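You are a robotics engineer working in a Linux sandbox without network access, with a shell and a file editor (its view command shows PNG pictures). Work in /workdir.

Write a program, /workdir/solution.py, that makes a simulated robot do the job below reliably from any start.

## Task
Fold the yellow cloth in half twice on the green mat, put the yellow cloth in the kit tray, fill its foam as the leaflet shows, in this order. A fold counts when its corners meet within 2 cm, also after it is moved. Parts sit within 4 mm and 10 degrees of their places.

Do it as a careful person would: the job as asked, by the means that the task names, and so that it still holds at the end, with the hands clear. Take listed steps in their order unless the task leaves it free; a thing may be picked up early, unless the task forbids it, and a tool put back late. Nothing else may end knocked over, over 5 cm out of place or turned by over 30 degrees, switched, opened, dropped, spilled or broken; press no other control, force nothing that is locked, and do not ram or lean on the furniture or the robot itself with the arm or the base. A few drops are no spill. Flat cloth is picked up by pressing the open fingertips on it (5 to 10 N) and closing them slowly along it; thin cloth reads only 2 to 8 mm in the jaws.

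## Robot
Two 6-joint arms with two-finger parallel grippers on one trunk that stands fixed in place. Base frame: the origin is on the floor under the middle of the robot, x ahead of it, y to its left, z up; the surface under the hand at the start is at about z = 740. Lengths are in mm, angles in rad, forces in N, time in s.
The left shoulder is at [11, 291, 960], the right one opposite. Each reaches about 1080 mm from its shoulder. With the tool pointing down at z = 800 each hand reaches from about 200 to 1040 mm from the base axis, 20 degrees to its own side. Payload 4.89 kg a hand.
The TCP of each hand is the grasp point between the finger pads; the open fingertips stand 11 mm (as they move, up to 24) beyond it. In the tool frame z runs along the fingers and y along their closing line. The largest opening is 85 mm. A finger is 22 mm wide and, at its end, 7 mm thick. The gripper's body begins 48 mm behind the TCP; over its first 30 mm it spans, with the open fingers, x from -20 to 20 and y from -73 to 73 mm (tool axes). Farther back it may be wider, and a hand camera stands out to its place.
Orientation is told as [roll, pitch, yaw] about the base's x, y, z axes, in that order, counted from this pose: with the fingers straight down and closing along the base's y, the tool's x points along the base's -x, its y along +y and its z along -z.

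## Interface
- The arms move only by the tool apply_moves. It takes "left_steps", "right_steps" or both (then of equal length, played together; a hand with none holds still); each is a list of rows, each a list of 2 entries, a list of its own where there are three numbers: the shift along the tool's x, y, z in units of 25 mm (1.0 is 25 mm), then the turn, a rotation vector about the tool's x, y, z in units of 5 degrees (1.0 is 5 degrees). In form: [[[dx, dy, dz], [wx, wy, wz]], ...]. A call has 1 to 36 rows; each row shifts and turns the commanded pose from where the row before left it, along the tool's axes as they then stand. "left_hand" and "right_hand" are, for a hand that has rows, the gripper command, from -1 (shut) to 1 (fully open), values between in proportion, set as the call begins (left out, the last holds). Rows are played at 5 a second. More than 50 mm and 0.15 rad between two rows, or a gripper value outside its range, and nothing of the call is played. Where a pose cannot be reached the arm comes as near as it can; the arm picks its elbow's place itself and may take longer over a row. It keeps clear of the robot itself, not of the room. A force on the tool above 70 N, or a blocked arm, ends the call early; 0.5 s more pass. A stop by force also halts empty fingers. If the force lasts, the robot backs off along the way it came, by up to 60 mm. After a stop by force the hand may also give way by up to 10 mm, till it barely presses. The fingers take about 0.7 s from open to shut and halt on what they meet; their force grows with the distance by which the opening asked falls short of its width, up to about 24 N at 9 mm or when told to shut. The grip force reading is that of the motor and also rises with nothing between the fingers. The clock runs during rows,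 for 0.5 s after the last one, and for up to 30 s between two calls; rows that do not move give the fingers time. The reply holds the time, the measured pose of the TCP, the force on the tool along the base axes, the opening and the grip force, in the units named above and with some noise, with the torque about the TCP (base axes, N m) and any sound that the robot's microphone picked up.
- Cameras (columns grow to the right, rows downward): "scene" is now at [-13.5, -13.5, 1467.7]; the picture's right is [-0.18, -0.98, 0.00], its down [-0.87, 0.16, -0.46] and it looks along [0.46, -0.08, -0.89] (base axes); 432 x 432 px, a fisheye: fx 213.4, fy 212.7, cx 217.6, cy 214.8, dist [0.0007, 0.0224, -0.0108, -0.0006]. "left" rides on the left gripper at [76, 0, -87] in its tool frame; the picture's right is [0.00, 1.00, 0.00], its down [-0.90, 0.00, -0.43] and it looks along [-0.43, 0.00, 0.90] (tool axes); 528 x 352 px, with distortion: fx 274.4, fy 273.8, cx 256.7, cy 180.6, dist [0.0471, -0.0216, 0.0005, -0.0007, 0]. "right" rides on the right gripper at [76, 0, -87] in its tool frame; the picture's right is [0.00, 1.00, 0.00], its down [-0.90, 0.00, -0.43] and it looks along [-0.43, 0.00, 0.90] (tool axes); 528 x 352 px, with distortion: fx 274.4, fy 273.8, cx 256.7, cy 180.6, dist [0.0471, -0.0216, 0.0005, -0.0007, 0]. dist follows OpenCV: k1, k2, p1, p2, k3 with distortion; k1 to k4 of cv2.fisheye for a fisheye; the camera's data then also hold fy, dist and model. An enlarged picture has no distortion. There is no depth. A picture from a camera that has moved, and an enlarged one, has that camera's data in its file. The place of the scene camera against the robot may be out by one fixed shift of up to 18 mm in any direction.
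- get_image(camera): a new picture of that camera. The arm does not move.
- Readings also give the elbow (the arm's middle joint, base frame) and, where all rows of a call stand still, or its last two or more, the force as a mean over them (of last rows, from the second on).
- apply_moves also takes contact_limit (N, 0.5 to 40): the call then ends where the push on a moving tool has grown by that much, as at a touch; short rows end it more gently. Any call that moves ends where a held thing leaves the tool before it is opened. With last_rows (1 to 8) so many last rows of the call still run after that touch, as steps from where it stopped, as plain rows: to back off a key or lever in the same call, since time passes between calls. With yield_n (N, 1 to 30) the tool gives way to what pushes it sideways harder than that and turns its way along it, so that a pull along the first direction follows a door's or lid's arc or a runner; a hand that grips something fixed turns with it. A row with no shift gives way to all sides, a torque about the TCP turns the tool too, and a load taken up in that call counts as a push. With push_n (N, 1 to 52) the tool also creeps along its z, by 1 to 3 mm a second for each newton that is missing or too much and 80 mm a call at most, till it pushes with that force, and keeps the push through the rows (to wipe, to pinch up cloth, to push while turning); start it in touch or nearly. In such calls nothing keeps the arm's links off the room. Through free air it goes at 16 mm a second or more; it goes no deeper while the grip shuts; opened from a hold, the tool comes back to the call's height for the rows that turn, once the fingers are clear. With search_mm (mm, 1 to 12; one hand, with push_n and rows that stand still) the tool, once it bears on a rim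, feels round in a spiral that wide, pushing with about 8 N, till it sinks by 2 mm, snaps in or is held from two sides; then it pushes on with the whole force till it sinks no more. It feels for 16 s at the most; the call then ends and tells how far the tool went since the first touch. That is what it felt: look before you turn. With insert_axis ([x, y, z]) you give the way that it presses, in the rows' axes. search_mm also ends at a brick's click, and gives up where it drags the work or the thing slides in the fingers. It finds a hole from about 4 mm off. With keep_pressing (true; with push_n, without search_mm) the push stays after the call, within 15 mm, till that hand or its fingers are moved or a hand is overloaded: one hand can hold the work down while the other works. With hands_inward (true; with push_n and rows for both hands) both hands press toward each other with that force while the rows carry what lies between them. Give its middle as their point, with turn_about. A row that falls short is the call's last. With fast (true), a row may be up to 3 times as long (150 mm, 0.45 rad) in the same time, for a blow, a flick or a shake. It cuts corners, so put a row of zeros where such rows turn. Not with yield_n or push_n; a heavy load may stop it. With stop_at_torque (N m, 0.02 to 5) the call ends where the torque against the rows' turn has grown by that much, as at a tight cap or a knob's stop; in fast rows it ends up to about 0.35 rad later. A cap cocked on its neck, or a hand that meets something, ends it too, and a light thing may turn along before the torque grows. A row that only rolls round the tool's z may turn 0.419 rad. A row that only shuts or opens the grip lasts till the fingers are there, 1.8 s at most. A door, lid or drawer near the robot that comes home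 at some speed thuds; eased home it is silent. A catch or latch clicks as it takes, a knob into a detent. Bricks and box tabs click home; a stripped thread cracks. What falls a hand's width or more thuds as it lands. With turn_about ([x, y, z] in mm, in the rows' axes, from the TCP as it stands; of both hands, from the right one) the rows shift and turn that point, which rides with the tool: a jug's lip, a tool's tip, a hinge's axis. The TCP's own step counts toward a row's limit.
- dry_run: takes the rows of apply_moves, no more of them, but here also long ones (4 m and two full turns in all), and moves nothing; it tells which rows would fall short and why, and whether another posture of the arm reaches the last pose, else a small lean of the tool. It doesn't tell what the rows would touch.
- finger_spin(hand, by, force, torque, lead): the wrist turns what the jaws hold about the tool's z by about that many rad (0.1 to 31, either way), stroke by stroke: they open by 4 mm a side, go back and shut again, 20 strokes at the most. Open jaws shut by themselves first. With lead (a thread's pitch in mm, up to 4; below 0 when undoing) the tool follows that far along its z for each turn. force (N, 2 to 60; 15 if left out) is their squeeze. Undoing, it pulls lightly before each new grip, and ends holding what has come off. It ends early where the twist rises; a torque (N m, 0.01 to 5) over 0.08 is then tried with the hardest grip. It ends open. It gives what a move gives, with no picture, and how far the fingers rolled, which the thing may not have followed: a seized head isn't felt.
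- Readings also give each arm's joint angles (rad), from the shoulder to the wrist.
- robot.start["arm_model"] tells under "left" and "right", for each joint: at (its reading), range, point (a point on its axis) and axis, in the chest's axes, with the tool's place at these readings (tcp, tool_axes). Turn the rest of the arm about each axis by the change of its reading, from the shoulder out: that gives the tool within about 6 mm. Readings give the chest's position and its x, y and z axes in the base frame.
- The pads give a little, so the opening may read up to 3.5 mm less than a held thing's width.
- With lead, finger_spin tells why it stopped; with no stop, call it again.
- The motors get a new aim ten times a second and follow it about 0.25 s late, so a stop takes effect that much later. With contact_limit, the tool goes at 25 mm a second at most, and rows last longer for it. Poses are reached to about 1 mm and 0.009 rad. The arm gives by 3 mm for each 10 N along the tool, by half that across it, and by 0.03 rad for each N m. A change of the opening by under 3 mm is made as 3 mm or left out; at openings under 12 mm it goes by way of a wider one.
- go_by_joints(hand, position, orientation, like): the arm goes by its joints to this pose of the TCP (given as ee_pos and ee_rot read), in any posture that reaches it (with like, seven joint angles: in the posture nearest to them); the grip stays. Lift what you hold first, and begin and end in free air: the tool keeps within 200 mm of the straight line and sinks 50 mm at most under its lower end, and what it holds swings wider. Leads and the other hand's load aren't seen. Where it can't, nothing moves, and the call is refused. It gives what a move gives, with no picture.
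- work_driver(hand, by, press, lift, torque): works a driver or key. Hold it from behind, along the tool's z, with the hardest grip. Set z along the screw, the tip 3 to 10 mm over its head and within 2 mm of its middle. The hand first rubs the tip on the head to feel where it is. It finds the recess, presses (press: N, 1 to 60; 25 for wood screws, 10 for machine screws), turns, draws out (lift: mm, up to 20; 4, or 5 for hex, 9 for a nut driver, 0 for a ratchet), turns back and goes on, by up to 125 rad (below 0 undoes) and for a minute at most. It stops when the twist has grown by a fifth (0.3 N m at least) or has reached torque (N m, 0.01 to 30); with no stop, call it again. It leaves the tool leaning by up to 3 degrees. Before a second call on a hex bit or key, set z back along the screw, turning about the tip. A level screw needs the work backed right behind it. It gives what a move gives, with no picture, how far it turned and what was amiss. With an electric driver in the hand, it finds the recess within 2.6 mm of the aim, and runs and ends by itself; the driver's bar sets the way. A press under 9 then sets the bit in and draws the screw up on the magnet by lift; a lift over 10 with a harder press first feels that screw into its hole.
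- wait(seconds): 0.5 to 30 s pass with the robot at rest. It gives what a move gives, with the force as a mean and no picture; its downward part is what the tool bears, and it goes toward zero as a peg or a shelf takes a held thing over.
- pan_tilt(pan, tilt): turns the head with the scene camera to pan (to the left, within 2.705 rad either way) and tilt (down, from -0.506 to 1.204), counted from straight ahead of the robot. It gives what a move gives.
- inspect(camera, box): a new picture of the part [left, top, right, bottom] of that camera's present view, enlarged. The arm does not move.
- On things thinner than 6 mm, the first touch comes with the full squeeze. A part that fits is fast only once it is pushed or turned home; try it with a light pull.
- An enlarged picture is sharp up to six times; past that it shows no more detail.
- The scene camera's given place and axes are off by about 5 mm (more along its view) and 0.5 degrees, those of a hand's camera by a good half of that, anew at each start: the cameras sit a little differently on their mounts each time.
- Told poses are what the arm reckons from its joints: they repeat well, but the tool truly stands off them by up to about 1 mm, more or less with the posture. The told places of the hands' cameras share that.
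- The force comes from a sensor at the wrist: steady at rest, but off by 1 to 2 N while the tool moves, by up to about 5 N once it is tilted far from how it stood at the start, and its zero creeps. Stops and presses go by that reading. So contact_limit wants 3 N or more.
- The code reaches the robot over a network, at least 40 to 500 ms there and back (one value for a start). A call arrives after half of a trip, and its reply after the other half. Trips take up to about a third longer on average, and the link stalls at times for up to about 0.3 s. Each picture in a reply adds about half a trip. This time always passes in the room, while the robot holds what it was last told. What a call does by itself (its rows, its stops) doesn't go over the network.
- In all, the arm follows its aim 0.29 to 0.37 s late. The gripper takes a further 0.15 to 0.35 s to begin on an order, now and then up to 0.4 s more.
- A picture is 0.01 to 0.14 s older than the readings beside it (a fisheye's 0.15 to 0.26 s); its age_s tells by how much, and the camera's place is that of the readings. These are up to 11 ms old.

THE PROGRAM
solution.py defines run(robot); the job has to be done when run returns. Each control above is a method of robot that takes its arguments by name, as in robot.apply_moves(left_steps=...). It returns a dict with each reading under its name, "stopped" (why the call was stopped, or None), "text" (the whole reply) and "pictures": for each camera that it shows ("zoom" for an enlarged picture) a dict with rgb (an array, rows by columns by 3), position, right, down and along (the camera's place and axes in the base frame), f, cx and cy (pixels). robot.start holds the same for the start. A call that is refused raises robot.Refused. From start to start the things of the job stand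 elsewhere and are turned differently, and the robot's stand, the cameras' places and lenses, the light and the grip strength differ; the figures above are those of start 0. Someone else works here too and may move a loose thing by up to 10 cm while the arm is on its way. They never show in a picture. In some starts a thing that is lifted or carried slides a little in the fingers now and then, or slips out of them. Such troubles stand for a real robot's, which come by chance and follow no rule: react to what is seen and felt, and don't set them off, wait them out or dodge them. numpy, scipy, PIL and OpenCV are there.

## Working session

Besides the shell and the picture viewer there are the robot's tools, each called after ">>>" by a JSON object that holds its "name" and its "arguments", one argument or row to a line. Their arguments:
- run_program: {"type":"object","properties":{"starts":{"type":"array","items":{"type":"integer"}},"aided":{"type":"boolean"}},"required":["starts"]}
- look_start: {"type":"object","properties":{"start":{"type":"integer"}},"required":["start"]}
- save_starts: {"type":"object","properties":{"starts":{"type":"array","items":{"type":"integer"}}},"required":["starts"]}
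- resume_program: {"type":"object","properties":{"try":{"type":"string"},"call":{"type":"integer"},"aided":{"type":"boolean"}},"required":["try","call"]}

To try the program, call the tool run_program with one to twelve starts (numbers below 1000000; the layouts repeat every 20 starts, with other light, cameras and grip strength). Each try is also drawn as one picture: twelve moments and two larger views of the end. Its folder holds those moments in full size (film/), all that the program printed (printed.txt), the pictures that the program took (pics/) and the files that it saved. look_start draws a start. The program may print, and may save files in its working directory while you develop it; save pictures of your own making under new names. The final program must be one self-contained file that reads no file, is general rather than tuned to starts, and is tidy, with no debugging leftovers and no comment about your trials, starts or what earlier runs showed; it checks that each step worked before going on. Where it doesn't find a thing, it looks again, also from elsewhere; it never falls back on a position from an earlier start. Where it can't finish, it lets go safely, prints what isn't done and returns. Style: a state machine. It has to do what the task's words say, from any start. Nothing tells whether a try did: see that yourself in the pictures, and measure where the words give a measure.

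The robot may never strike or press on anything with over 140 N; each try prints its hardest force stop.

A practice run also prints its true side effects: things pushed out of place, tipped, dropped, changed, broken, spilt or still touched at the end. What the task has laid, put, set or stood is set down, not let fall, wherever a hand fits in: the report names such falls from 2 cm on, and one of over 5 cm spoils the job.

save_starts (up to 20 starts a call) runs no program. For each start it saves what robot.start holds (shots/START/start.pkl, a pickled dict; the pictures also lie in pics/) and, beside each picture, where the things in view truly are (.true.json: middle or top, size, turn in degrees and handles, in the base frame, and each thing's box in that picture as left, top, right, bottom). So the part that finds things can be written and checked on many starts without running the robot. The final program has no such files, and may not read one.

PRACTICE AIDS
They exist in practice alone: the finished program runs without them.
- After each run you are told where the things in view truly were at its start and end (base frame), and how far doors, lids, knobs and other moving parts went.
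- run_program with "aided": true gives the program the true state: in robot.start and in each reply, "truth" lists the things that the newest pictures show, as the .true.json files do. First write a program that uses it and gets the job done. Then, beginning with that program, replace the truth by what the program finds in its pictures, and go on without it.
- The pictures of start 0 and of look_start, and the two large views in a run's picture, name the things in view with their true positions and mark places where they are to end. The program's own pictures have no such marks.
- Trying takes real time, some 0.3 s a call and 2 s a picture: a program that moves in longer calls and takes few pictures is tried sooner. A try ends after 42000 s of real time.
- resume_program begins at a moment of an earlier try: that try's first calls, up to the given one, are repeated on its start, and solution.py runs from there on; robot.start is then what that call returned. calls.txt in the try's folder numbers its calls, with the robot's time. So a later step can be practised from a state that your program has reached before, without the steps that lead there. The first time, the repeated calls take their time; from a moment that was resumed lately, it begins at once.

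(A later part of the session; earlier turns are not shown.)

>>> {"name": "run_program", "arguments": {
  "starts": [1,2,3,4,5,6,7,8],
  "aided": true
}}

```text
start 1: the program ran to its end; ended at 534 s after 206 calls; force stops 0; side effects: none; picture: runs/155_start1/film.png
truly, at the start (base frame, mm): yellow cloth middle [739.0, 270.0, 762.0], its own corners [[701.0, 306.0, 745.0], [654.0, 249.0, 745.0], [836.0, 223.0, 745.0], [853.0, 340.0, 745.0]], 34% lying open; green mat top [725.0, 180.0, 744.0], turned 90.0 degrees; kit tray top [630.0, -190.0, 744.0], turned -90.0 degrees; blue spray bottle middle [658.0, -406.0, 789.0], turned -98.0 degrees; red primer bottle middle [781.0, -449.0, 774.0], turned 80.0 degrees; green wax tube middle [827.0, -351.0, 780.0], turned 20.0 degrees; pocket squeegee middle [559.0, -345.0, 789.0], turned -90.0 degrees; felt block middle [478.0, -296.0, 770.0], turned 130.0 degrees; kit tray middle [680.0, -190.0, 755.0], turned -90.0 degrees
truly, at the end (base frame, mm): yellow cloth middle [739.0, 270.0, 762.0], its own corners [[701.0, 306.0, 745.0], [654.0, 249.0, 745.0], [836.0, 223.0, 745.0], [853.0, 340.0, 745.0]], 34% lying open; green mat top [725.0, 180.0, 744.0], turned 90.0 degrees; kit tray top [633.0, -185.0, 744.0], turned -91.0 degrees; blue spray bottle middle [658.0, -406.0, 789.0], turned -98.0 degrees; red primer bottle middle [781.0, -449.0, 774.0], turned 80.0 degrees; green wax tube middle [827.0, -351.0, 780.0], turned 20.0 degrees; pocket squeegee middle [756.0, -140.0, 789.0], turned -91.0 degrees; felt block middle [446.0, -320.0, 749.0], turned 130.0 degrees; kit tray middle [683.0, -186.0, 755.0], turned -91.0 degrees; wax tin middle [480.0, 735.0, 748.0], turned -100.0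 degrees; brush middle [580.0, 745.0, 749.0], turned -96.0 degrees

start 2: the program ran to its end; ended at 362 s after 172 calls; force stops 0; side effects: none; picture: runs/155_start2/film.png
truly, at the start (base frame, mm): yellow cloth middle [789.0, 172.0, 758.0], its own corners [[770.0, 223.0, 749.0], [709.0, 186.0, 745.0], [861.0, 69.0, 745.0], [906.0, 220.0, 746.0]], 37% lying open; green mat top [725.0, 180.0, 744.0], turned 90.0 degrees; kit tray top [630.0, -190.0, 744.0], turned -90.0 degrees; blue spray bottle middle [625.0, -346.0, 789.0], turned 179.0 degrees; red primer bottle middle [770.0, -385.0, 774.0], turned 57.0 degrees; green wax tube middle [443.0, -239.0, 780.0], turned 16.0 degrees; pocket squeegee middle [559.0, -345.0, 789.0], turned -90.0 degrees; felt block middle [677.0, -472.0, 770.0], turned -126.0 degrees; kit tray middle [680.0, -190.0, 755.0], turned -90.0 degrees
truly, at the end (base frame, mm): yellow cloth middle [789.0, 172.0, 758.0], its own corners [[770.0, 223.0, 749.0], [709.0, 186.0, 745.0], [861.0, 69.0, 745.0], [906.0, 220.0, 746.0]], 37% lying open; green mat top [725.0, 180.0, 744.0], turned 90.0 degrees; kit tray top [632.0, -190.0, 744.0], turned -90.0 degrees; blue spray bottle middle [625.0, -346.0, 789.0], turned 179.0 degrees; red primer bottle middle [770.0, -385.0, 774.0], turned 57.0 degrees; green wax tube middle [427.0, -242.0, 753.0], turned -66.0 degrees; pocket squeegee middle [486.0, -241.0, 741.0], turned -177.0 degrees; felt block middle [677.0, -472.0, 770.0], turned -126.0 degrees; kit tray middle [682.0, -190.0, 755.0], turned -90.0 degrees; wax tin middle [480.0, 735.0, 748.0], turned -100.0 degrees; brush middle [580.0, 745.0, 749.0], turned -96.0 degrees

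start 3: the program ran to its end; ended at 772 s after 355 calls; force stops 0; side effects: none; picture: runs/155_start3/film.png
truly, at the start (base frame, mm): yellow cloth middle [759.0, 264.0, 759.0], its own corners [[721.0, 332.0, 761.0], [681.0, 264.0, 745.0], [849.0, 171.0, 746.0], [891.0, 317.0, 745.0]], 32% lying open; green mat top [725.0, 180.0, 744.0], turned 90.0 degrees; kit tray top [630.0, -190.0, 744.0], turned -90.0 degrees; blue spray bottle middle [647.0, -431.0, 789.0], turned -131.0 degrees; red primer bottle middle [664.0, -379.0, 774.0], turned -6.0 degrees; green wax tube middle [808.0, -374.0, 780.0], turned 58.0 degrees; pocket squeegee middle [559.0, -345.0, 789.0], turned -90.0 degrees; felt block middle [470.0, -422.0, 770.0], turned -134.0 degrees; kit tray middle [680.0, -190.0, 755.0], turned -90.0 degrees
truly, at the end (base frame, mm): yellow cloth middle [759.0, 264.0, 759.0], its own corners [[721.0, 332.0, 761.0], [681.0, 264.0, 745.0], [849.0, 171.0, 746.0], [891.0, 317.0, 745.0]], 32% lying open; green mat top [725.0, 180.0, 744.0], turned 90.0 degrees; kit tray top [630.0, -190.0, 744.0], turned -90.0 degrees; blue spray bottle middle [647.0, -431.0, 789.0], turned -131.0 degrees; red primer bottle middle [664.0, -379.0, 774.0], turned -6.0 degrees; green wax tube middle [808.0, -374.0, 780.0], turned 58.0 degrees; pocket squeegee middle [625.0, -459.0, 769.0], turned 24.0 degrees; felt block middle [470.0, -422.0, 770.0], turned -134.0 degrees; kit tray middle [680.0, -190.0, 755.0], turned -90.0 degrees; wax tin middle [480.0, 735.0, 748.0], turned -100.0 degrees; brush middle [580.0, 745.0, 749.0], turned -96.0 degrees

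start 4: the program ran to its end; ended at 264 s after 120 calls; force stops 0; side effects: none; picture: runs/155_start4/film.png
truly, at the start (base frame, mm): yellow cloth middle [736.0, 213.0, 761.0], its own corners [[699.0, 258.0, 745.0], [664.0, 195.0, 745.0], [850.0, 216.0, 745.0], [798.0, 338.0, 745.0]], 30% lying open; green mat top [675.0, 180.0, 744.0], turned 90.0 degrees; kit tray top [580.0, -190.0, 744.0], turned -90.0 degrees; blue spray bottle middle [733.0, -427.0, 789.0], turned -82.0 degrees; red primer bottle middle [759.0, -358.0, 774.0], turned 19.0 degrees; green wax tube middle [562.0, -344.0, 780.0], turned -133.0 degrees; pocket squeegee middle [509.0, -345.0, 789.0], turned -90.0 degrees; felt block middle [659.0, -347.0, 770.0], turned -109.0 degrees; kit tray middle [630.0, -190.0, 755.0], turned -90.0 degrees
truly, at the end (base frame, mm): yellow cloth middle [736.0, 213.0, 761.0], its own corners [[699.0, 258.0, 745.0], [664.0, 195.0, 745.0], [850.0, 216.0, 745.0], [798.0, 338.0, 745.0]], 30% lying open; green mat top [675.0, 180.0, 744.0], turned 90.0 degrees; kit tray top [580.0, -190.0, 744.0], turned -90.0 degrees; blue spray bottle middle [733.0, -427.0, 789.0], turned -82.0 degrees; red primer bottle middle [759.0, -358.0, 774.0], turned 19.0 degrees; green wax tube middle [562.0, -344.0, 780.0], turned -133.0 degrees; pocket squeegee middle [701.0, -133.0, 790.0], turned -90.0 degrees; felt block middle [659.0, -347.0, 770.0], turned -109.0 degrees; kit tray middle [630.0, -190.0, 755.0], turned -90.0 degrees; cleaning kit leaflet middle [911.0, -305.0, 873.0], turned -86.0 degrees; brush middle [530.0, 745.0, 749.0], turned -96.0 degrees; wax tin middle [430.0, 735.0, 748.0], turned -100.0 degrees

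start 5: the program ran to its end; ended at 371 s after 187 calls; force stops 0; side effects: none; picture: runs/155_start5/film.png
truly, at the start (base frame, mm): yellow cloth middle [641.0, 194.0, 760.0], its own corners [[595.0, 226.0, 758.0], [568.0, 159.0, 745.0], [759.0, 144.0, 745.0], [742.0, 298.0, 747.0]], 32% lying open; green mat top [675.0, 180.0, 744.0], turned 90.0 degrees; kit tray top [580.0, -190.0, 744.0], turned -90.0 degrees; blue spray bottle middle [681.0, -410.0, 789.0], turned -118.0 degrees; red primer bottle middle [617.0, -355.0, 774.0], turned 105.0 degrees; green wax tube middle [765.0, -371.0, 780.0], turned 141.0 degrees; pocket squeegee middle [509.0, -345.0, 789.0], turned -90.0 degrees; felt block middle [578.0, -460.0, 770.0], turned -22.0 degrees; kit tray middle [630.0, -190.0, 755.0], turned -90.0 degrees
truly, at the end (base frame, mm): yellow cloth middle [641.0, 194.0, 760.0], its own corners [[595.0, 226.0, 758.0], [568.0, 159.0, 745.0], [759.0, 144.0, 745.0], [742.0, 298.0, 747.0]], 32% lying open; green mat top [675.0, 180.0, 744.0], turned 90.0 degrees; kit tray top [584.0, -190.0, 744.0], turned -91.0 degrees; blue spray bottle middle [681.0, -410.0, 789.0], turned -118.0 degrees; red primer bottle middle [641.0, -335.0, 751.0], turned 130.0 degrees; green wax tube middle [765.0, -371.0, 780.0], turned 141.0 degrees; pocket squeegee middle [778.0, -18.0, 745.0], turned 80.0 degrees; felt block middle [578.0, -460.0, 770.0], turned -22.0 degrees; kit tray middle [634.0, -190.0, 755.0], turned -91.0 degrees; cleaning kit leaflet middle [919.0, -301.0, 873.0], turned -91.0 degrees; brush middle [530.0, 745.0, 749.0], turned -96.0 degrees; wax tin middle [430.0, 735.0, 748.0], turned -100.0 degrees

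start 6: the program ran to its end; ended at 275 s after 125 calls; force stops 0; side effects: none; picture: runs/155_start6/film.png
truly, at the start (base frame, mm): yellow cloth middle [854.0, 152.0, 758.0], its own corners [[821.0, 198.0, 749.0], [773.0, 145.0, 745.0], [957.0, 91.0, 745.0], [954.0, 240.0, 747.0]], 35% lying open; green mat top [775.0, 80.0, 744.0], turned 90.0 degrees; kit tray top [680.0, -290.0, 744.0], turned -90.0 degrees; blue spray bottle middle [806.0, -470.0, 789.0], turned -100.0 degrees; red primer bottle middle [874.0, -468.0, 774.0], turned 58.0 degrees; green wax tube middle [722.0, -473.0, 780.0], turned -132.0 degrees; pocket squeegee middle [609.0, -445.0, 789.0], turned -90.0 degrees; felt block middle [862.0, -530.0, 770.0], turned -168.0 degrees; kit tray middle [730.0, -290.0, 755.0], turned -90.0 degrees
truly, at the end (base frame, mm): yellow cloth middle [854.0, 152.0, 758.0], its own corners [[821.0, 198.0, 749.0], [773.0, 145.0, 745.0], [957.0, 91.0, 745.0], [954.0, 240.0, 747.0]], 35% lying open; green mat top [775.0, 80.0, 744.0], turned 90.0 degrees; kit tray top [680.0, -290.0, 744.0], turned -90.0 degrees; blue spray bottle middle [806.0, -470.0, 789.0], turned -100.0 degrees; red primer bottle middle [874.0, -468.0, 774.0], turned 58.0 degrees; green wax tube middle [722.0, -473.0, 780.0], turned -132.0 degrees; pocket squeegee middle [780.0, -49.0, 745.0], turned 110.0 degrees; wax tin middle [530.0, 635.0, 748.0], turned -100.0 degrees; kit tray middle [730.0, -290.0, 755.0], turned -90.0 degrees; red pack middle [435.0, 645.0, 748.0], turned -87.0 degrees; brush middle [630.0, 645.0, 749.0], turned -96.0 degrees; mailer right inner wall middle [490.0, 746.0, 741.0], turned to 0.0 degrees (shut 90.0, open 0.0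)
truly, parts that move: mailer right inner wall turns from 90 (shut) to 0 (open) degrees: 0 at the start, 0 to 0 on the way, 0 at the end

start 7: the program ran to its end; ended at 248 s after 125 calls; force stops 0; side effects: none; picture: runs/155_start7/film.png
truly, at the start (base frame, mm): yellow cloth middle [765.0, 146.0, 757.0], its own corners [[730.0, 194.0, 753.0], [685.0, 139.0, 745.0], [878.0, 97.0, 745.0], [870.0, 256.0, 746.0]], 40% lying open; green mat top [775.0, 130.0, 744.0], turned 90.0 degrees; kit tray top [680.0, -240.0, 744.0], turned -90.0 degrees; blue spray bottle middle [670.0, -499.0, 789.0], turned -94.0 degrees; red primer bottle middle [824.0, -427.0, 774.0], turned 78.0 degrees; green wax tube middle [504.0, -442.0, 780.0], turned 160.0 degrees; pocket squeegee middle [609.0, -395.0, 789.0], turned -90.0 degrees; felt block middle [756.0, -433.0, 770.0], turned 24.0 degrees; kit tray middle [730.0, -240.0, 755.0], turned -90.0 degrees
truly, at the end (base frame, mm): yellow cloth middle [765.0, 146.0, 757.0], its own corners [[730.0, 194.0, 753.0], [685.0, 139.0, 745.0], [878.0, 97.0, 745.0], [870.0, 256.0, 746.0]], 40% lying open; green mat top [775.0, 130.0, 744.0], turned 90.0 degrees; kit tray top [680.0, -240.0, 744.0], turned -90.0 degrees; blue spray bottle middle [670.0, -499.0, 789.0], turned -94.0 degrees; red primer bottle middle [824.0, -427.0, 774.0], turned 78.0 degrees; green wax tube middle [504.0, -442.0, 780.0], turned 160.0 degrees; pocket squeegee middle [783.0, -5.0, 745.0], turned -70.0 degrees; felt block middle [772.0, -469.0, 749.0], turned 24.0 degrees; kit tray middle [730.0, -240.0, 755.0], turned -90.0 degrees; wax tin middle [530.0, 685.0, 748.0], turned -100.0 degrees; red pack middle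 [435.0, 695.0, 748.0], turned -87.0 degrees; brush middle [630.0, 695.0, 749.0], turned -96.0 degrees

start 8: the program ran to its end; ended at 429 s after 198 calls; force stops 0; side effects: none; picture: runs/155_start8/film.png
truly, at the start (base frame, mm): yellow cloth middle [698.0, 249.0, 759.0], its own corners [[672.0, 286.0, 745.0], [611.0, 240.0, 745.0], [788.0, 169.0, 745.0], [808.0, 329.0, 745.0]], 37% lying open; green mat top [725.0, 130.0, 744.0], turned 90.0 degrees; kit tray top [630.0, -240.0, 744.0], turned -90.0 degrees; blue spray bottle middle [698.0, -439.0, 789.0], turned -10.0 degrees; red primer bottle middle [774.0, -457.0, 774.0], turned -23.0 degrees; green wax tube middle [704.0, -530.0, 780.0], turned -162.0 degrees; pocket squeegee middle [559.0, -395.0, 789.0], turned -90.0 degrees; felt block middle [633.0, -402.0, 770.0], turned 83.0 degrees
truly, at the end (base frame, mm): yellow cloth middle [698.0, 249.0, 759.0], its own corners [[672.0, 286.0, 745.0], [611.0, 240.0, 745.0], [788.0, 169.0, 745.0], [808.0, 329.0, 745.0]], 37% lying open; green mat top [725.0, 130.0, 744.0], turned 90.0 degrees; kit tray top [700.0, -214.0, 744.0], turned -93.0 degrees; blue spray bottle middle [698.0, -439.0, 789.0], turned -10.0 degrees; red primer bottle middle [774.0, -457.0, 774.0], turned -23.0 degrees; green wax tube middle [707.0, -532.0, 780.0], turned -160.0 degrees; pocket squeegee middle [769.0, -219.0, 762.0], turned -111.0 degrees; felt block middle [633.0, -402.0, 770.0], turned 83.0 degrees; kit tray middle [750.0, -217.0, 755.0], turned -93.0 degrees; wax tin middle [480.0, 685.0, 748.0], turned -100.0 degrees; brush middle [580.0, 695.0, 749.0], turned -96.0 degrees; red pack middle [385.0, 695.0, 748.0], turned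 -87.0 degrees
```

```bash
cd /workdir; for s in 1 2 4; do echo == $s; cut -c1-220 runs/155_start$s/log.txt | grep -v -E '^ *[0-9.]* *(tray|rough)' | head -60; done
```

```text
== 1
/workdir/runs/155_start1
1 t=2.9 r=2 survey>travel  {left_steps: 9, right_steps: 9}
     l [519.5, 389.4, 993.6] [ -0.1   0.  -39.9] F[0.1, -0.1, 0.2] w85.3 g0.0
     r [519.5, -290.4, 994.8] [-0.3 -0.2 39.9] F[0.4, -0.2, 0.1] w85.3 g0.1
     C [[701,306,745],[654,249,745],[836,223,745],[853,340,745]] top 803 sp 219
2 t=4.5 r=3 survey pan_tilt {pan: 0.0, tilt: 0.9}
3 t=4.5 r=3 survey get_image {camera: scene}
4 t=9.5 r=6 calibrate>travel  {left_steps: 15, right_steps: 15, left_hand: -1.0, right_hand: -1.0}
     l [520.3, 390.1, 993.8] [ -0.1   0.1 -39.9] F[0.4, -0.6, -0.2] w0.0 g17.3
     r [638.6, 36.7, 877.1] [  0.4  -0.3 120.1] F[0.0, 0.3, 0.6] w0.0 g18.4
     C [[701,306,745],[654,249,745],[836,223,745],[853,340,745]] top 803 sp 219
5 t=10.9 r=7 calibrate  {right_steps: 1}
     r [638.7, 36.4, 877.3] [  0.3  -0.3 120.1] F[0.1, 0.4, 0.5] w0.0 g18.5
     C [[701,306,745],[654,249,745],[836,223,745],[853,340,745]] top 803 sp 219
6 t=10.9 r=8 calibrate>picture get_image {camera: right}
7 t=15.1 r=11 calibrate>travel  {left_steps: 11, right_steps: 11, left_hand: -1.0, right_hand: -1.0}
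     l [520.7, 390.6, 993.9] [  0.2  -0.2 -40.3] F[-0.3, -0.3, 0.2] w0.0 g16.9
     r [643.0, 42.9, 976.8] [ 0.1 19.8 60.1] F[-1.2, -0.3, -0.7] w0.0 g18.5
     C [[701,306,745],[654,249,745],[836,223,745],[853,340,745]] top 803 sp 219
8 t=16.5 r=12 calibrate  {right_steps: 1}
     r [643.1, 42.9, 976.7] [ 0.1 19.8 60.2] F[-1.1, -0.3, -0.9] w0.0 g18.5
     C [[701,306,745],[654,249,745],[836,223,745],[853,340,745]] top 803 sp 219
9 t=16.5 r=12 calibrate>picture get_image {camera: right}
10 t=20.9 r=15 calibrate>travel  {left_steps: 11, right_steps: 11, left_hand: -1.0, right_hand: -1.0}
     l [520.6, 389.8, 993.8] [ -0.1   0.1 -39.9] F[-0.1, -0.1, 0.1] w0.0 g17.3
     r [635.4, 36.4, 877.4] [ -0.1 -10.2  -0.3] F[0.5, 0.7, 1.0] w0.0 g19.2
     C [[701,306,745],[654,249,745],[836,223,745],[853,340,745]] top 803 sp 219
11 t=22.4 r=16 calibrate  {right_steps: 1}
     r [635.4, 36.4, 877.5] [ -0.1 -10.2  -0.3] F[0.3, 0.9, 0.9] w0.0 g19.2
     C [[701,306,745],[654,249,745],[836,223,745],[853,340,745]] top 803 sp 219
12 t=22.4 r=17 calibrate>picture get_image {camera: right}
13 t=26.6 r=20 calibrate>travel  {left_steps: 11, right_steps: 11, left_hand: -1.0, right_hand: -1.0}
     l [519.7, 389.8, 993.9] [ -0.1   0.1 -39.9] F[0.1, -0.4, -0.1] w0.0 g16.8
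     r [642.0, 31.8, 897.3] [ -0.1  10.1 -59.7] F[0.7, -0.5, -0.7] w0.0 g18.5
     C [[701,306,745],[654,249,745],[836,223,745],[853,340,745]] top 803 sp 219
14 t=28.0 r=20 calibrate  {right_steps: 1}
     r [642.0, 31.7, 897.3] [ -0.1  10.2 -59.7] F[0.7, -0.5, -0.6] w0.0 g17.9
     C [[701,306,745],[654,249,745],[836,223,745],[853,340,745]] top 803 sp 219
15 t=28.0 r=21 calibrate>picture get_image {camera: right}
## calibrate right [-3.63, -0.89, -1.77, -0.24, -0.15, -0.41] 278 246 0.203
16 t=33.5 r=25 find_tray>survey>travel  {left_steps: 17, right_steps: 17}
     l [519.8, 389.8, 993.9] [ -0.1   0.1 -39.9] F[0.1, -0.1, 0.0] w0.0 g16.8
     r [518.3, -289.0, 994.7] [-0.3  0.  39.8] F[0.2, 0.4, -0.3] w0.0 g18.6
     C [[701,306,745],[654,249,745],[836,223,745],[853,340,745]] top 803 sp 219
17 t=35.0 r=26 find_tray>survey pan_tilt {pan: 0.0, tilt: 0.9}
18 t=35.0 r=27 find_tray>survey get_image {camera: scene}
19 t=38.7 r=29 look>aim>travel  {left_steps: 8, right_steps: 8, left_hand: 1.0, right_hand: 1.0}
     l [519.4, 390.6, 994.5] [  0.2  -0.2 -40.2] F[-0.1, -0.1, 0.1] w84.7 g0.1
     r [706.1, -285.7, 1066.7] [ 0.2 15.2  0. ] F[-0.4, -0.6, -0.8] w85.3 g0.0
     C [[701,306,745],[654,249,745],[836,223,745],[853,340,745]] top 803 sp 219
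20 t=40.1 r=30 find_tray>look>aim  {right_steps: 1}
     r [706.2, -285.4, 1066.0] [ 0.2 15.2  0.1] F[-0.2, -0.4, -0.8] w85.3 g0.1
     C [[701,306,745],[654,249,745],[836,223,745],[853,340,745]] top 803 sp 219
21 t=40.1 r=30 find_tray>look>picture get_image {camera: right}
## rough tray [ 655.1 -195.8] [ 677.1 -183.8] 0.0 -601.8
22 t=43.3 r=32 look>aim>travel  {left_steps: 6, right_steps: 6, left_hand: 1.0, right_hand: 1.0}
     l [520.6, 390.5, 993.5] [  0.2  -0.2 -40.2] F[0.0, -0.3, 0.2] w84.7 g0.0
     r [741.9, -184.6, 923.5] [ 0.  -9.9 -0.1] F[0.3, 0.2, 1.0] w85.3 g0.0
     C [[701,306,745],[654,249,745],[836,223,745],[853,340,745]] top 803 sp 219
23 t=44.7 r=33 look>look>aim  {right_steps: 1}
== 2
/workdir/runs/155_start2
1 t=2.5 r=1 survey>travel  {left_steps: 8, right_steps: 8}
     l [519.7, 390.1, 994.0] [ -0.1   0.1 -40.1] F[0.2, -0.4, -0.3] w85.2 g0.0
     r [519.5, -289.9, 994.5] [-0.1  0.1 40. ] F[0.3, -0.1, -0.3] w85.2 g0.1
     C [[770,223,749],[709,186,745],[861,69,745],[906,220,746]] top 789 sp 200
2 t=3.8 r=2 survey pan_tilt {pan: 0.0, tilt: 0.9}
3 t=3.8 r=3 survey get_image {camera: scene}
4 t=8.1 r=6 calibrate>travel  {left_steps: 15, right_steps: 15, left_hand: -1.0, right_hand: -1.0}
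     l [520.2, 389.9, 993.6] [  0.    0.1 -40.1] F[0.0, -0.5, 0.1] w0.0 g12.5
     r [620.5, 57.4, 878.3] [ -0.1   0.1 119.8] F[-0.4, 0.3, -0.5] w0.0 g18.6
     C [[770,223,749],[709,186,745],[861,69,745],[906,220,746]] top 789 sp 200
5 t=9.2 r=6 calibrate  {right_steps: 1}
     r [620.5, 57.2, 878.5] [ -0.2   0.1 119.8] F[-0.3, 0.1, -0.4] w0.0 g18.6
     C [[770,223,749],[709,186,745],[861,69,745],[906,220,746]] top 789 sp 200
6 t=9.2 r=7 calibrate>picture get_image {camera: right}
7 t=12.7 r=10 calibrate>travel  {left_steps: 11, right_steps: 11, left_hand: -1.0, right_hand: -1.0}
     l [520.3, 389.8, 993.9] [  0.    0.1 -40.1] F[-0.2, -0.3, 0.0] w0.0 g12.2
     r [624.6, 63.6, 975.7] [ 0.2 20.  60.3] F[-0.1, 0.5, -0.8] w0.0 g18.4
     C [[770,223,749],[709,186,745],[861,69,745],[906,220,746]] top 789 sp 200
8 t=13.8 r=10 calibrate  {right_steps: 1}
     r [624.7, 63.6, 975.6] [ 0.2 20.  60.4] F[0.1, 0.7, -0.8] w0.0 g18.5
     C [[770,223,749],[709,186,745],[861,69,745],[906,220,746]] top 789 sp 200
9 t=13.8 r=11 calibrate>picture get_image {camera: right}
10 t=17.6 r=14 calibrate>travel  {left_steps: 12, right_steps: 12, left_hand: -1.0, right_hand: -1.0}
     l [520.4, 389.8, 994.0] [  0.2  -0.2 -39.8] F[0.3, -0.3, 0.1] w0.0 g13.2
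     r [616.3, 57.6, 878.2] [ 0.  -9.9 -0.2] F[-0.6, 0.3, 0.4] w0.0 g18.1
     C [[770,223,749],[709,186,745],[861,69,745],[906,220,746]] top 789 sp 200
11 t=18.6 r=15 calibrate  {right_steps: 1}
     r [616.3, 57.7, 878.1] [-0.1 -9.8 -0.2] F[-0.7, 0.4, 0.2] w0.0 g18.4
     C [[770,223,749],[709,186,745],[861,69,745],[906,220,746]] top 789 sp 200
12 t=18.6 r=15 calibrate>picture get_image {camera: right}
13 t=22.2 r=17 calibrate>travel  {left_steps: 11, right_steps: 11, left_hand: -1.0, right_hand: -1.0}
     l [520.4, 389.8, 994.0] [  0.2  -0.2 -39.8] F[0.4, -0.4, -0.2] w0.0 g12.6
     r [622.1, 52.8, 897.6] [  0.2  10.1 -59.7] F[-0.2, 0.2, -0.6] w0.0 g19.1
     C [[770,223,749],[709,186,745],[861,69,745],[906,220,746]] top 789 sp 200
14 t=23.3 r=18 calibrate  {right_steps: 1}
     r [622.2, 52.9, 897.8] [  0.2  10.1 -59.7] F[-0.1, 0.2, -0.8] w0.0 g18.9
     C [[770,223,749],[709,186,745],[861,69,745],[906,220,746]] top 789 sp 200
15 t=23.3 r=19 calibrate>picture get_image {camera: right}
## calibrate right [-0.55, -1.99, -2.15, 0.39, 0.17, -0.48] 268 249 0.148
16 t=28.0 r=22 find_tray>survey>travel  {left_steps: 17, right_steps: 17}
     l [520.4, 389.9, 993.8] [ -0.2   0.2 -40.3] F[-0.2, -0.9, 0.0] w0.0 g12.6
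     r [517.9, -289.6, 993.6] [-0.2  0.  39.9] F[-0.6, 0.4, -0.2] w0.0 g18.3
     C [[770,223,749],[709,186,745],[861,69,745],[906,220,746]] top 789 sp 200
17 t=29.2 r=23 find_tray>survey pan_tilt {pan: 0.0, tilt: 0.9}
18 t=29.2 r=24 find_tray>survey get_image {camera: scene}
19 t=32.2 r=26 look>aim>travel  {left_steps: 8, right_steps: 8, left_hand: 1.0, right_hand: 1.0}
     l [520.2, 390.0, 994.0] [ -0.2   0.2 -39.8] F[-0.3, -0.4, -0.6] w85.2 g0.1
     r [687.0, -265.0, 1066.4] [ 0.  15.  -0.4] F[-0.6, -0.1, -0.5] w85.2 g0.0
     C [[770,223,749],[709,186,745],[861,69,745],[906,220,746]] top 789 sp 200
20 t=33.3 r=26 find_tray>look>aim  {right_steps: 1}
     r [687.5, -264.9, 1066.2] [ 0.1 15.  -0.3] F[-0.4, -0.1, -0.5] w85.2 g0.0
     C [[770,223,749],[709,186,745],[861,69,745],[906,220,746]] top 789 sp 200
21 t=33.3 r=27 find_tray>look>picture get_image {camera: right}
## rough tray [ 636.4 -173.8] [ 678.4 -185.8] 0.0 -601.8
22 t=35.8 r=28 look>aim>travel  {left_steps: 6, right_steps: 6, left_hand: 1.0, right_hand: 1.0}
     l [520.1, 389.9, 994.0] [  0.1  -0.2 -39.8] F[-0.1, -0.4, -0.1] w85.2 g0.1
     r [743.1, -185.2, 924.5] [-0.2 -9.7  0.1] F[-0.6, 0.3, -0.6] w85.2 g0.0
     C [[770,223,749],[709,186,745],[861,69,745],[906,220,746]] top 789 sp 200
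23 t=36.9 r=29 look>look>aim  {right_steps: 1}
== 4
/workdir/runs/155_start4
1 t=2.5 r=1 survey>travel  {left_steps: 8, right_steps: 8}
     l [519.9, 390.2, 994.0] [ -0.1   0.2 -39.8] F[0.2, -0.5, 0.1] w85.1 g0.1
     r [520.1, -289.6, 994.6] [ 0.   0.1 40. ] F[-0.9, -0.2, 0.7] w85.1 g0.1
     C [[699,258,745],[664,195,745],[850,216,745],[798,338,745]] top 797 sp 196
2 t=3.8 r=2 survey pan_tilt {pan: 0.0, tilt: 0.9}
3 t=3.8 r=3 survey get_image {camera: scene}
4 t=8.1 r=6 calibrate>travel  {left_steps: 15, right_steps: 15, left_hand: -1.0, right_hand: -1.0}
     l [520.0, 389.8, 994.1] [  0.2   0.  -40.3] F[0.0, -0.1, -0.3] w0.0 g17.6
     r [579.5, 50.7, 878.5] [  0.   -0.2 120. ] F[-0.2, -0.7, 0.8] w0.0 g18.2
     C [[699,258,745],[664,195,745],[850,216,745],[798,338,745]] top 797 sp 196
5 t=9.3 r=6 calibrate  {right_steps: 1}
     r [579.7, 50.5, 878.7] [ -0.1  -0.2 120. ] F[-0.1, -0.2, 1.0] w0.0 g18.6
     C [[699,258,745],[664,195,745],[850,216,745],[798,338,745]] top 797 sp 196
6 t=9.3 r=7 calibrate>picture get_image {camera: right}
7 t=12.9 r=10 calibrate>travel  {left_steps: 11, right_steps: 11, left_hand: -1.0, right_hand: -1.0}
     l [520.0, 389.8, 994.1] [  0.   -0.2 -39.9] F[0.3, 0.4, -0.1] w0.0 g17.3
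     r [583.5, 59.2, 975.8] [-0.2 20.  59.8] F[-0.7, -1.0, -0.9] w0.0 g18.4
     C [[699,258,745],[664,195,745],[850,216,745],[798,338,745]] top 797 sp 196
8 t=14.0 r=10 calibrate  {right_steps: 1}
     r [583.5, 59.3, 976.0] [-0.3 20.1 59.8] F[-0.8, -1.3, -0.6] w0.0 g18.5
     C [[699,258,745],[664,195,745],[850,216,745],[798,338,745]] top 797 sp 196
9 t=14.0 r=11 calibrate>picture get_image {camera: right}
10 t=17.7 r=13 calibrate>travel  {left_steps: 11, right_steps: 11, left_hand: -1.0, right_hand: -1.0}
     l [520.1, 389.7, 994.1] [  0.   -0.2 -39.9] F[0.5, 0.6, -0.4] w0.0 g18.1
     r [576.1, 51.7, 877.5] [ 0.2 -9.7 -0.2] F[-0.6, -0.1, 1.3] w0.0 g17.7
     C [[699,258,745],[664,195,745],[850,216,745],[798,338,745]] top 797 sp 196
11 t=18.9 r=14 calibrate  {right_steps: 1}
     r [576.1, 51.7, 877.6] [ 0.2 -9.7 -0.2] F[-0.9, -0.4, 1.3] w0.0 g18.3
     C [[699,258,745],[664,195,745],[850,216,745],[798,338,745]] top 797 sp 196
12 t=18.9 r=15 calibrate>picture get_image {camera: right}
13 t=22.5 r=17 calibrate>travel  {left_steps: 11, right_steps: 11, left_hand: -1.0, right_hand: -1.0}
     l [520.0, 389.7, 994.2] [  0.   -0.2 -39.9] F[0.3, 0.4, -0.6] w0.0 g18.2
     r [581.5, 47.9, 898.1] [  0.   10.  -59.7] F[-1.0, -0.5, 0.4] w0.0 g18.3
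     C [[699,258,745],[664,195,745],[850,216,745],[798,338,745]] top 797 sp 196
14 t=23.6 r=18 calibrate  {right_steps: 1}
     r [581.4, 47.8, 898.1] [  0.   10.  -59.6] F[-0.9, -0.5, 0.7] w0.0 g18.1
     C [[699,258,745],[664,195,745],[850,216,745],[798,338,745]] top 797 sp 196
15 t=23.6 r=19 calibrate>picture get_image {camera: right}
## calibrate right [0.65, -1.97, -0.54, -0.23, -0.02, -0.32] 276 259 0.136
16 t=28.5 r=22 find_tray>survey>travel  {left_steps: 17, right_steps: 17}
     l [520.1, 389.4, 994.0] [ -0.3   0.2 -39.9] F[0.3, 0.3, -0.9] w0.0 g18.1
     r [518.6, -289.6, 994.0] [-0.2 -0.2 39.8] F[-0.5, 0.3, 0.2] w0.0 g18.8
     C [[699,258,745],[664,195,745],[850,216,745],[798,338,745]] top 797 sp 196
17 t=29.8 r=23 find_tray>survey pan_tilt {pan: 0.0, tilt: 0.9}
18 t=29.8 r=24 find_tray>survey get_image {camera: scene}
19 t=32.8 r=25 look>aim>travel  {left_steps: 8, right_steps: 8, left_hand: 1.0, right_hand: 1.0}
     l [519.9, 390.8, 994.2] [  0.3   0.  -40.3] F[-0.5, 0.8, 0.1] w85.1 g0.1
     r [643.3, -267.7, 1065.8] [-0.2 14.9 -0.2] F[-0.7, -0.3, -0.8] w85.1 g0.1
     C [[699,258,745],[664,195,745],[850,216,745],[798,338,745]] top 797 sp 196
20 t=33.9 r=26 find_tray>look>aim  {right_steps: 1}
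     r [643.3, -267.8, 1065.8] [-0.2 14.8 -0.2] F[-0.6, -0.6, -0.7] w85.1 g0.0
     C [[699,258,745],[664,195,745],[850,216,745],[798,338,745]] top 797 sp 196
21 t=33.9 r=27 find_tray>look>picture get_image {camera: right}
## rough tray [ 592.4 -178. ] [ 628.4 -187. ] 0.0 -602.0
22 t=36.5 r=28 look>aim>travel  {left_steps: 6, right_steps: 6, left_hand: 1.0, right_hand: 1.0}
     l [519.7, 390.0, 993.8] [ -0.2   0.1 -39.9] F[0.7, 0.6, -0.7] w85.1 g0.1
     r [692.0, -187.0, 924.7] [-0.1 -9.5  0.1] F[-0.3, 0.6, 0.1] w85.1 g0.1
     C [[699,258,745],[664,195,745],[850,216,745],[798,338,745]] top 797 sp 196
23 t=37.6 r=29 look>look>aim  {right_steps: 1}
```

```bash
cd /workdir && cat src/20_motion.py src/45_shapes.py; cat dev/r.sh
```

```text
# ------------------------------------------------------------------ motion

def drawn_back(opening):
    """How far the fingertips stand behind their shut place."""
    return 13 * (max(opening - 12, 0) / (FULL_OPEN - 12)) ** 2.15


class Body:
    """Where the arms' links are for a pose of the tool."""

    def __init__(self, start):
        model = start["arm_model"]
        self.base = {hand: vec(*model[hand]["point"][0]) + start["chest position"] for hand in HANDS}
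        point, axis, tcp = (np.array(model["left"][key]) for key in ("point", "axis", "tcp"))
        self.upper_arm = norm(np.cross(point[3] - point[1], axis[1]))
        self.forearm = norm(point[4] - point[3])
        self.offset = abs((tcp - point[0]) @ axis[1])
        self.wrist = abs((point[6] - point[5]) @ axis[5])
        self.hand = abs((tcp - point[5]) @ axis[6]) + TIP
        self.wall = -np.inf     # y of the wall on the right, once it has been seen

    def swing(self, hand, tip, axes):
        """The direction in which the arm points."""
        out = (tip - self.hand * axes[:, 2] - self.base[hand])[:2]
        return bearing(out) + SIDE[hand] * np.degrees(np.arcsin(min(1.0, self.offset / norm(out))))

    def joints(self, hand, tip, axes):
        """The three wrist joints from the hand inward, and the elbow."""
        across = at(heading(self.swing(hand, tip, axes) + 90), 0)
        top = tip - self.hand * axes[:, 2]
        middle = top - self.wrist * unit(np.cross(axes[:, 2], across))
        inner = middle + SIDE[hand] * self.offset * across
        span = inner - self.base[hand]
        along = (self.upper_arm ** 2 - self.forearm ** 2 + span @ span) / (2 * norm(span))
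        rise = np.sqrt(max(self.upper_arm ** 2 - along ** 2, 0.0))
        return top, middle, inner, self.base[hand] + along * unit(span) + rise * np.cross(unit(span), across)

    def numbers(self, hand, tip, axes):
        """A pose as x, y, z, the yaw within the wrist's range, and the lean toward x and y."""
        lean = unit(-axes[:2, 2]) * np.degrees(np.arccos(min(1.0, -axes[2, 2])))
        yaw = bearing(-leaned(axes, lean, -norm(lean))[:2, 0])
        swing = self.swing(hand, tip, axes)
        return vec(*tip, swing + wrap(yaw - swing), *lean)

    @staticmethod
    def pose(numbers):
        return numbers[:3], leaned(tool(numbers[3]), numbers[4:], norm(numbers[4:]))

    def slack(self, hand, tip, axes):
        """How much farther the arm could stretch."""
        return self.upper_arm + self.forearm - 3 - norm(self.joints(hand, tip, axes)[2] - self.base[hand])

    def reaches(self, hand, tip, axes, margin=10.0):
        twist = self.numbers(hand, tip, axes)[3] - self.swing(hand, tip, axes)
        before_trunk = self.joints(hand, tip, axes)[1][0] - 115
        return min(self.slack(hand, tip, axes), 175 - abs(twist), before_trunk) > margin

    def raised(self, hand, tip, axes, height):
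        """A pose lifted to a height at least, and drawn in where that is too far for the arm."""
        tip = at(tip, max(tip[2], height))
        return tip + min(self.slack(hand, tip, axes) - 8, 0) * at(heading(self.swing(hand, tip, axes)), 0), axes

    def balls(self, hand, tip, axes):
        """Rows of x, y, z, radius that cover the arm from the elbow to the fingers."""
        top, middle, inner, elbow = self.joints(hand, tip, axes)
        links = [(tip - 190 * axes[:, 2], top - 20 * axes[:, 2]), (top, middle + 20 * unit(middle - top)),
                 (middle + 20 * unit(middle - inner), inner + 20 * unit(inner - middle)), (inner, elbow)]
        balls = [[*p, 56.0] for a, b in links for p in np.linspace(a, b, int(norm(b - a) / 25) + 2)]
        for x, y, z, radius in ((0, 0, 134, 42), (70, 0, 119, 35), (0, -48, 89, 25), (0, 48, 89, 25), (0, 0, 45, 17)):
            balls.append([*(tip + axes @ vec(x, y, -z)), radius])
        return np.array(balls)

    def gap(self, poses):
        """The least room that the arms have to each other and to the wall."""
        left, right = (self.balls(hand, *poses[hand]) for hand in HANDS)
        return min(room(left, right), (right[:, 1] - right[:, 3]).min() - self.wall)


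class Arms:
    """Moves given in the base frame, played as the robot's rows. A path is a list of {hand: pose}."""

    LEAST_GAP = 8.0
    EMPTY = 0.8         # shut jaws read less than this with nothing in them
    PARK = {hand: (vec(520, 340 * SIDE[hand] + 50, CLEAR + 60), tool(-40 * SIDE[hand])) for hand in HANDS}

    def __init__(self, robot):
        self.robot = robot
        self.reading = robot.start
        self.body = Body(robot.start)

    def axes(self, hand):
        return Rotation.from_euler("xyz", self.reading[hand + "_ee_rot"]).as_matrix() @ TOOL_DOWN

    def tip(self, hand):
        return self.reading[hand + "_ee_pos"] + TIP * self.axes(hand)[:, 2]

    def poses(self):
        return {hand: (self.tip(hand), self.axes(hand)) for hand in HANDS}

    def width(self, hand):
        return self.reading[hand + "_width"]

    def squeeze(self, hand):
        return self.reading[hand + "_grasp_force"]

    def force(self, hand):
        return vec(*self.reading[hand + "_contact_force"])

    def trace(self, path, speed=220.0, turn_rate=35.0, start=None):
        """Both hands' poses row by row, from where they are along a path, eased in and out."""
        stops = [start or self.poses()]
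        for poses in path:
            stops.append({**stops[-1], **poses})
        numbers = np.array([[self.body.numbers(hand, *stop[hand]) for hand in HANDS] for stop in stops])
        legs = np.diff(numbers, axis=0)
        times = np.maximum(np.linalg.norm(legs[..., :3], axis=2) / speed,
                           np.linalg.norm(legs[..., 3:], axis=2) / turn_rate).max(1) + 1e-4
        count = 1
        while True:
            pace = np.minimum(1.0, 0.4 * np.minimum(np.arange(count) + 1, count - np.arange(count)))
            if pace.sum() * ROW_TIME >= times.sum():
                break
            count += 1
        marks = np.interp(np.cumsum(pace) / pace.sum() * times.sum(), [0, *np.cumsum(times)], range(len(stops)))
        trace = [stops[0]]
        for mark in marks:
            leg = min(int(mark), len(legs) - 1)
            trace.append(dict(zip(HANDS, map(self.body.pose, numbers[leg] + (mark - leg) * legs[leg]))))
        return trace

    def is_free(self, trace):
        gaps = [self.body.gap(poses) for poses in trace]
        return min(gaps) > min(self.LEAST_GAP, gaps[0] - 3)

    def play(self, rows, opening=None, **options):
        """Play rows. A stop is told if the call asked for one, and fails the step otherwise."""
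        grips = {} if opening is None else {hand + "_hand": 2 * opening / FULL_OPEN - 1 for hand in rows}
        for first in range(0, max(map(len, rows.values())), MAX_ROWS):
            steps = {hand + "_steps": rows[hand][first:first + MAX_ROWS] for hand in rows}
            self.reading = self.robot.apply_moves(**steps, **grips, **options)
            if "out of reach" in self.reading["text"]:
                raise StepFailed("a pose is out of reach")
            if self.reading["stopped"]:
                if "left the tool" in self.reading["stopped"]:
                    raise HoldLost(self.reading["stopped"])
                if not options:
                    raise StepFailed(self.reading["stopped"])
                break
        return self.reading["stopped"]

    @staticmethod
    def row(before, after):
        (tip, axes), (new_tip, new_axes) = before, after
        shift = axes.T @ (new_tip - tip - TIP * (new_axes - axes)[:, 2])
        turn = Rotation.from_matrix(axes.T @ new_axes).as_rotvec(degrees=True)
        return [(shift / 25).tolist(), (turn / 5).tolist()]

    def follow(self, path, speed=220.0, opening=None, **options):
        """Move along a path; a stop for a lost hold ends the move only where jaws have come to be empty."""
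        trace = self.trace(path, speed)
        if not self.is_free(trace):
            raise StepFailed("the arms have no room")
        hands = [hand for hand in HANDS if any(hand in poses for poses in path)]
        holding = [hand for hand in hands if self.width(hand) > self.EMPTY]
        while len(trace) > 1:
            rows = {hand: [self.row(before[hand], after[hand]) for before, after in zip(trace, trace[1:])] for hand in hands}
            try:
                return self.play(rows, opening, **options)
            except HoldLost:
                if opening is None and any(self.width(hand) < self.EMPTY for hand in holding):
                    raise
            reached = np.argmin([sum(norm(poses[hand][0] - self.tip(hand)) for hand in hands) for poses in trace])
            trace = [self.poses(), *trace[reached + 1:]]

    def shift(self, hands, offset, **options):
        return self.follow([{hand: (self.tip(hand) + offset, self.axes(hand)) for hand in hands}], **options)

    def rest(self, hands, rows, opening=None):
        with suppress(HoldLost):
            self.play({hand: [STILL] * rows for hand in hands}, opening)

    def nudge(self, offsets, opening=None, shares=(1, 0, 0)):
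        """Shift each hand a little, row by row, and wait for steady readings."""
        rows = {hand: [[(share * self.axes(hand).T @ offset / 25).tolist(), [0, 0, 0]] for share in shares]
                for hand, offset in offsets.items()}
        with suppress(HoldLost):
            self.play(rows, opening)

    def bear(self, wanted, opening, next_opening):
        """Close fingertips a little and even out their press to the forces wanted; tells how far off it is then."""
        def excess(hand):
            return self.force(hand)[2] - wanted[hand]

        growth = drawn_back(opening) - drawn_back(next_opening)
        self.nudge({hand: (growth + excess(hand) / STIFFNESS) * UP for hand in wanted}, next_opening)
        return max(abs(excess(hand)) for hand in wanted)

    def can_stand(self, hand, tip, axes):
        """Whether a hand can come down to a pose while the other one is parked."""
        return (self.body.reaches(hand, at(tip, max(tip[2], CLEAR)), axes)
                and self.body.gap({**self.PARK, hand: (tip, axes)}) > self.LEAST_GAP + 4)

    def can_follow(self, path, start=None, margin=0.0):
        trace = self.trace(path, start=start)
        return self.is_free(trace) and all(self.body.reaches(hand, *poses[hand], margin) for poses in trace for hand in path[-1])

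    def travel(self, goals, opening=None, height=CLEAR):
        """Up, across and down to the goals, by a wider way where the arms would meet."""
        def raised(poses, aside=0.0):
            return {hand: self.body.raised(hand, poses[hand][0] + aside * vec(-1, SIDE[hand], 0), poses[hand][1], height)
                    for hand in goals}

        now = self.poses()
        one_first = ([{hand: pose}] for hand, pose in raised(goals).items())
        for way in ([], [raised(now, 60), raised(goals, 60)], *one_first, [self.PARK]):
            path = [raised(now), *way, raised(goals), goals]
            if self.can_follow(path):
                break
        self.follow(path, opening=opening)


# ---------------------------------------------------------- rigid things

Place = namedtuple("Place", "centre axes")


def turned(*degrees):
    return Rotation.from_rotvec(degrees, degrees=True).as_matrix()


def prism(size, *levels):
    """The corners of an upright bar at some levels; equal sides make it round."""
    if size[0] == size[1]:
        section = [size[0] / 2 * heading(angle) for angle in range(0, 360, 15)]
    else:
        section = [(x * size[0] / 2, y * size[1] / 2) for x, y in product((1, -1), repeat=2)]
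    return np.array([at(point, z) for point in section for z in levels])


class Part(namedtuple("Part", "name size hue depth grip seat hole")):
    """size: thickness, width, height; hue, depth: of its colour against the table's;
    grip: how far down the fingertips take it; seat, hole: its hole's place in the tray, and size."""

    @property
    def is_round(self):
        return self.size[0] == self.size[1]

    @property
    def is_thin(self):
        return self.size[0] < 5

    @property
    def pieces(self):
        """Convex pieces whose outlines show in a picture, each with whether it has the part's colour."""
        top = self.size[2] / 2
        if not self.is_round:
            return [(prism(self.size, -top, top), True)]
        cap, shoulder = 0.8 * vec(*self.size), 0.53 * top
        return [(prism(self.size, -top, shoulder), True), (prism(cap, shoulder, top), False)]

    def balls(self, place):
        thickness, width, height = self.size
        spots = product(np.linspace(-1, 1, int(width / max(thickness, 10))) * (width - thickness) / 2,
                        np.linspace(-1, 1, 9) * (height / 2 - thickness / 4))
        return np.array([[*(place.centre + place.axes @ vec(0, y, z)), thickness / 2] for y, z in spots])


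# In the leaflet's order.
PARTS = (Part("blue spray bottle", (32, 32, 98), 141, 0.35, 42, (122.4, 62.6), (35, 35)),
         Part("red primer bottle", (22, 22, 68), 0, 0.20, 30, (122.4, 0.5), (25, 25)),
         Part("green wax tube", (27, 27, 80), -133, 0.22, 36, (122.4, -60.0), (31, 31)),
         Part("pocket squeegee", (2, 58, 90), -56, 0.70, 26, (72.0, 49.3), (7, 63)),
         Part("felt block", (18, 50, 60), -75, 0.08, 18, (72.4, -48.5), (23, 55)))


def chroma(rgb):
    r, g, b = np.log(np.array(channels(rgb)) + 8)
    return np.stack([r - g, b - g], -1)


class View:
    """A picture made ready for fitting shapes to it."""

    def __init__(self, picture, white):
        self.picture = picture
        self.chroma = chroma(picture["rgb"]) - np.float32(white)
        grey = cv2.GaussianBlur(np.log(picture["rgb"].mean(2, np.float32) + 20), (0, 0), 0.8)
        dx, dy = slopes(np.dstack([grey, 1.5 * self.chroma]))
        edges = np.dstack([(dx * dx - dy * dy).sum(2), (2 * dx * dy).sum(2)])   # by doubled angle
        strength = np.sqrt(np.linalg.norm(edges, axis=2, keepdims=True)) + 1e-6
        self.edges = edges / strength / (strength + 0.03)

    def tint(self, part):
        """How much each pixel has a part's colour, from 0 to 1."""
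        along, across = (self.chroma @ np.float32(heading(part.hue + turn)) for turn in (0, 90))
        depth = np.interp(along / part.depth, (0.3, 1, 3, 5), (0, 1, 1, 0))
        return np.float32(depth * np.clip(2 - np.abs(across) / (0.015 + 0.17 * np.abs(along)), 0, 1))

    def blobs(self, part, points):
        """How much more the part's colour shows at some points than round them, and which of them are in sight."""
        tint = self.tint(part)
        size = self.picture["f"] * part.size[1] / norm(points.mean((0, 1)) - self.picture["position"])
        inner, outer = (cv2.GaussianBlur(tint, (0, 0), size * share) for share in (0.2, 0.7))
        values, seen = sample(dict(self.picture, rgb=inner - outer), points)
        return np.sqrt(np.maximum(values, 0)) * seen, seen

    def field(self, part, blur):
        tint = self.tint(part) if part else np.zeros_like(self.edges[..., 0])
        return cv2.GaussianBlur(np.dstack([self.edges, *slopes(tint)]), (0, 0), blur)

    def support(self, field, pieces, centres, axes):
        """How well the picture bears out the pieces' outlines at each of some nearly equal places."""
        points, weights = [], []
        for corners, coloured in pieces:
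            pixels = project(self.picture, centres[0] + corners @ axes[0].T)
            hull = cv2.convexHull(np.float32(pixels), returnPoints=False).ravel()
            for a, b in zip(hull, np.roll(hull, -1)):
                length, (x, y) = norm(pixels[b] - pixels[a]), left_of(unit(pixels[b] - pixels[a]))
                count = int(length / 5) + 1
                points.append(np.linspace(corners[a], corners[b], 2 * count + 1)[1::2])
                weights += [length / count * vec(x * x - y * y, 2 * x * y, coloured * x, coloured * y, 1)] * count
        placed = centres[:, None] + np.concatenate(points) @ axes.transpose(0, 2, 1)
        values, seen = sample(dict(self.picture, rgb=field), placed)
        weights = np.array(weights)
        return ((values * weights[:, :4]).sum(2) * seen).sum(1) / weights[:, 4].sum()


def fit(views, pieces, guesses, part=None):
    """The (score, place) at which the pieces' outlines fit the views best.

    A guess is a place with how far it may be off: along the base's axes, and about its own.
    """
    random = np.random.default_rng(0)
    results = [(0.0, *guess) for guess in guesses]
    for blur, shares, kept in ((2.5, (1, 0.6, 0.4), 4), (1.2, (0.3, 0.2, 0.12), 2), (0.6, (0.08, 0.05, 0.03), 1)):
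        fields = [view.field(part, blur) for view in views]
        for share, index in product(shares, range(len(results))):
            _, place, doubt = results[index]
            steps = np.insert(random.uniform(-share, share, (250, 6)) * doubt, 0, 0, axis=0)
            centres, axes = place.centre + steps[:, :3], place.axes @ turned(*steps[:, 3:])
            scores = np.mean([view.support(field, pieces, centres, axes) for view, field in zip(views, fields)], 0)
            results[index] = scores.max(), Place(centres[scores.argmax()], axes[scores.argmax()]), doubt
        results = sorted(results, key=lambda result: -result[0])[:kept]
    return results[0][:2]


def likely_spots(views, part, centre, half, count):
    """The points round a centre at which the views agree most on the part's colour."""
    line = np.arange(-half, half, 4.0)
    grid = np.stack(np.meshgrid(centre[0] + line, centre[1] + line, TABLE + np.arange(2, 80, 7), indexing="ij"), -1)
    values, seen = np.sum([view.blobs(part, grid.reshape(len(line), -1, 3)) for view in views], 0)
    volume = ((values / np.maximum(seen, 2.5)) ** 2).reshape(grid.shape[:3])
    plan = volume.max(2) + volume.mean(2)
    spots = []
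    for _ in range(count):
        cell = np.unravel_index(plan.argmax(), plan.shape)
        spots.append(grid[cell][volume[cell].argmax()])
        plan[np.linalg.norm(grid[..., 0, :2] - spots[-1][:2], axis=2) < 35] = 0
    return spots


def guesses_near(part, spot):
    """Guesses for a part near a spot: standing on the table, or any way it may have fallen."""
    _, width, height = part.size
    yaws = [0] if part.is_round else range(-90, 90, 30)
    in_holder = part.is_thin
    on_table = at(spot, TABLE + 4 * in_holder + height / 2)
    spin = 0 if part.is_round else 15
    for yaw in yaws:
        yield Place(on_table, turned(0, 0, yaw)), (14, 14, 0, 0, 4 * in_holder, spin)
        if not in_holder:
            yield Place(on_table + 20 * UP, turned(0, 0, yaw)), (12, 12, 10, 6, 6, spin)
    if spot[2] < FOAM + width:
        for yaw in range(0, 360 if part.is_round else 180, 30):
            axes = turned(0, 0, yaw) @ turned(0, 90, 0)
            for along in (0.3 * height, -0.1 * height) if part.is_round else (0,):
                yield Place(spot + along * axes[:, 2], axes), (10, 10, 8, 15, 12, spin)


#!/bin/bash
# compact res of runs matching the args
for g in "$@"; do for d in $(ls -d runs/${g}* | sort -V); do echo "== ${d#runs/}"; grep -v "${X:-pressed}" $d/res.txt | sed -e "s/'left': //; s/'right': //; s/\],\[/ /g; s/,7\([4-9][0-9]\)/,\1/g; s/ top 7/ t/; s/array//g" | tr -d "[]{}()" | tr -s ' ' | cut -c1-130; done; done
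```

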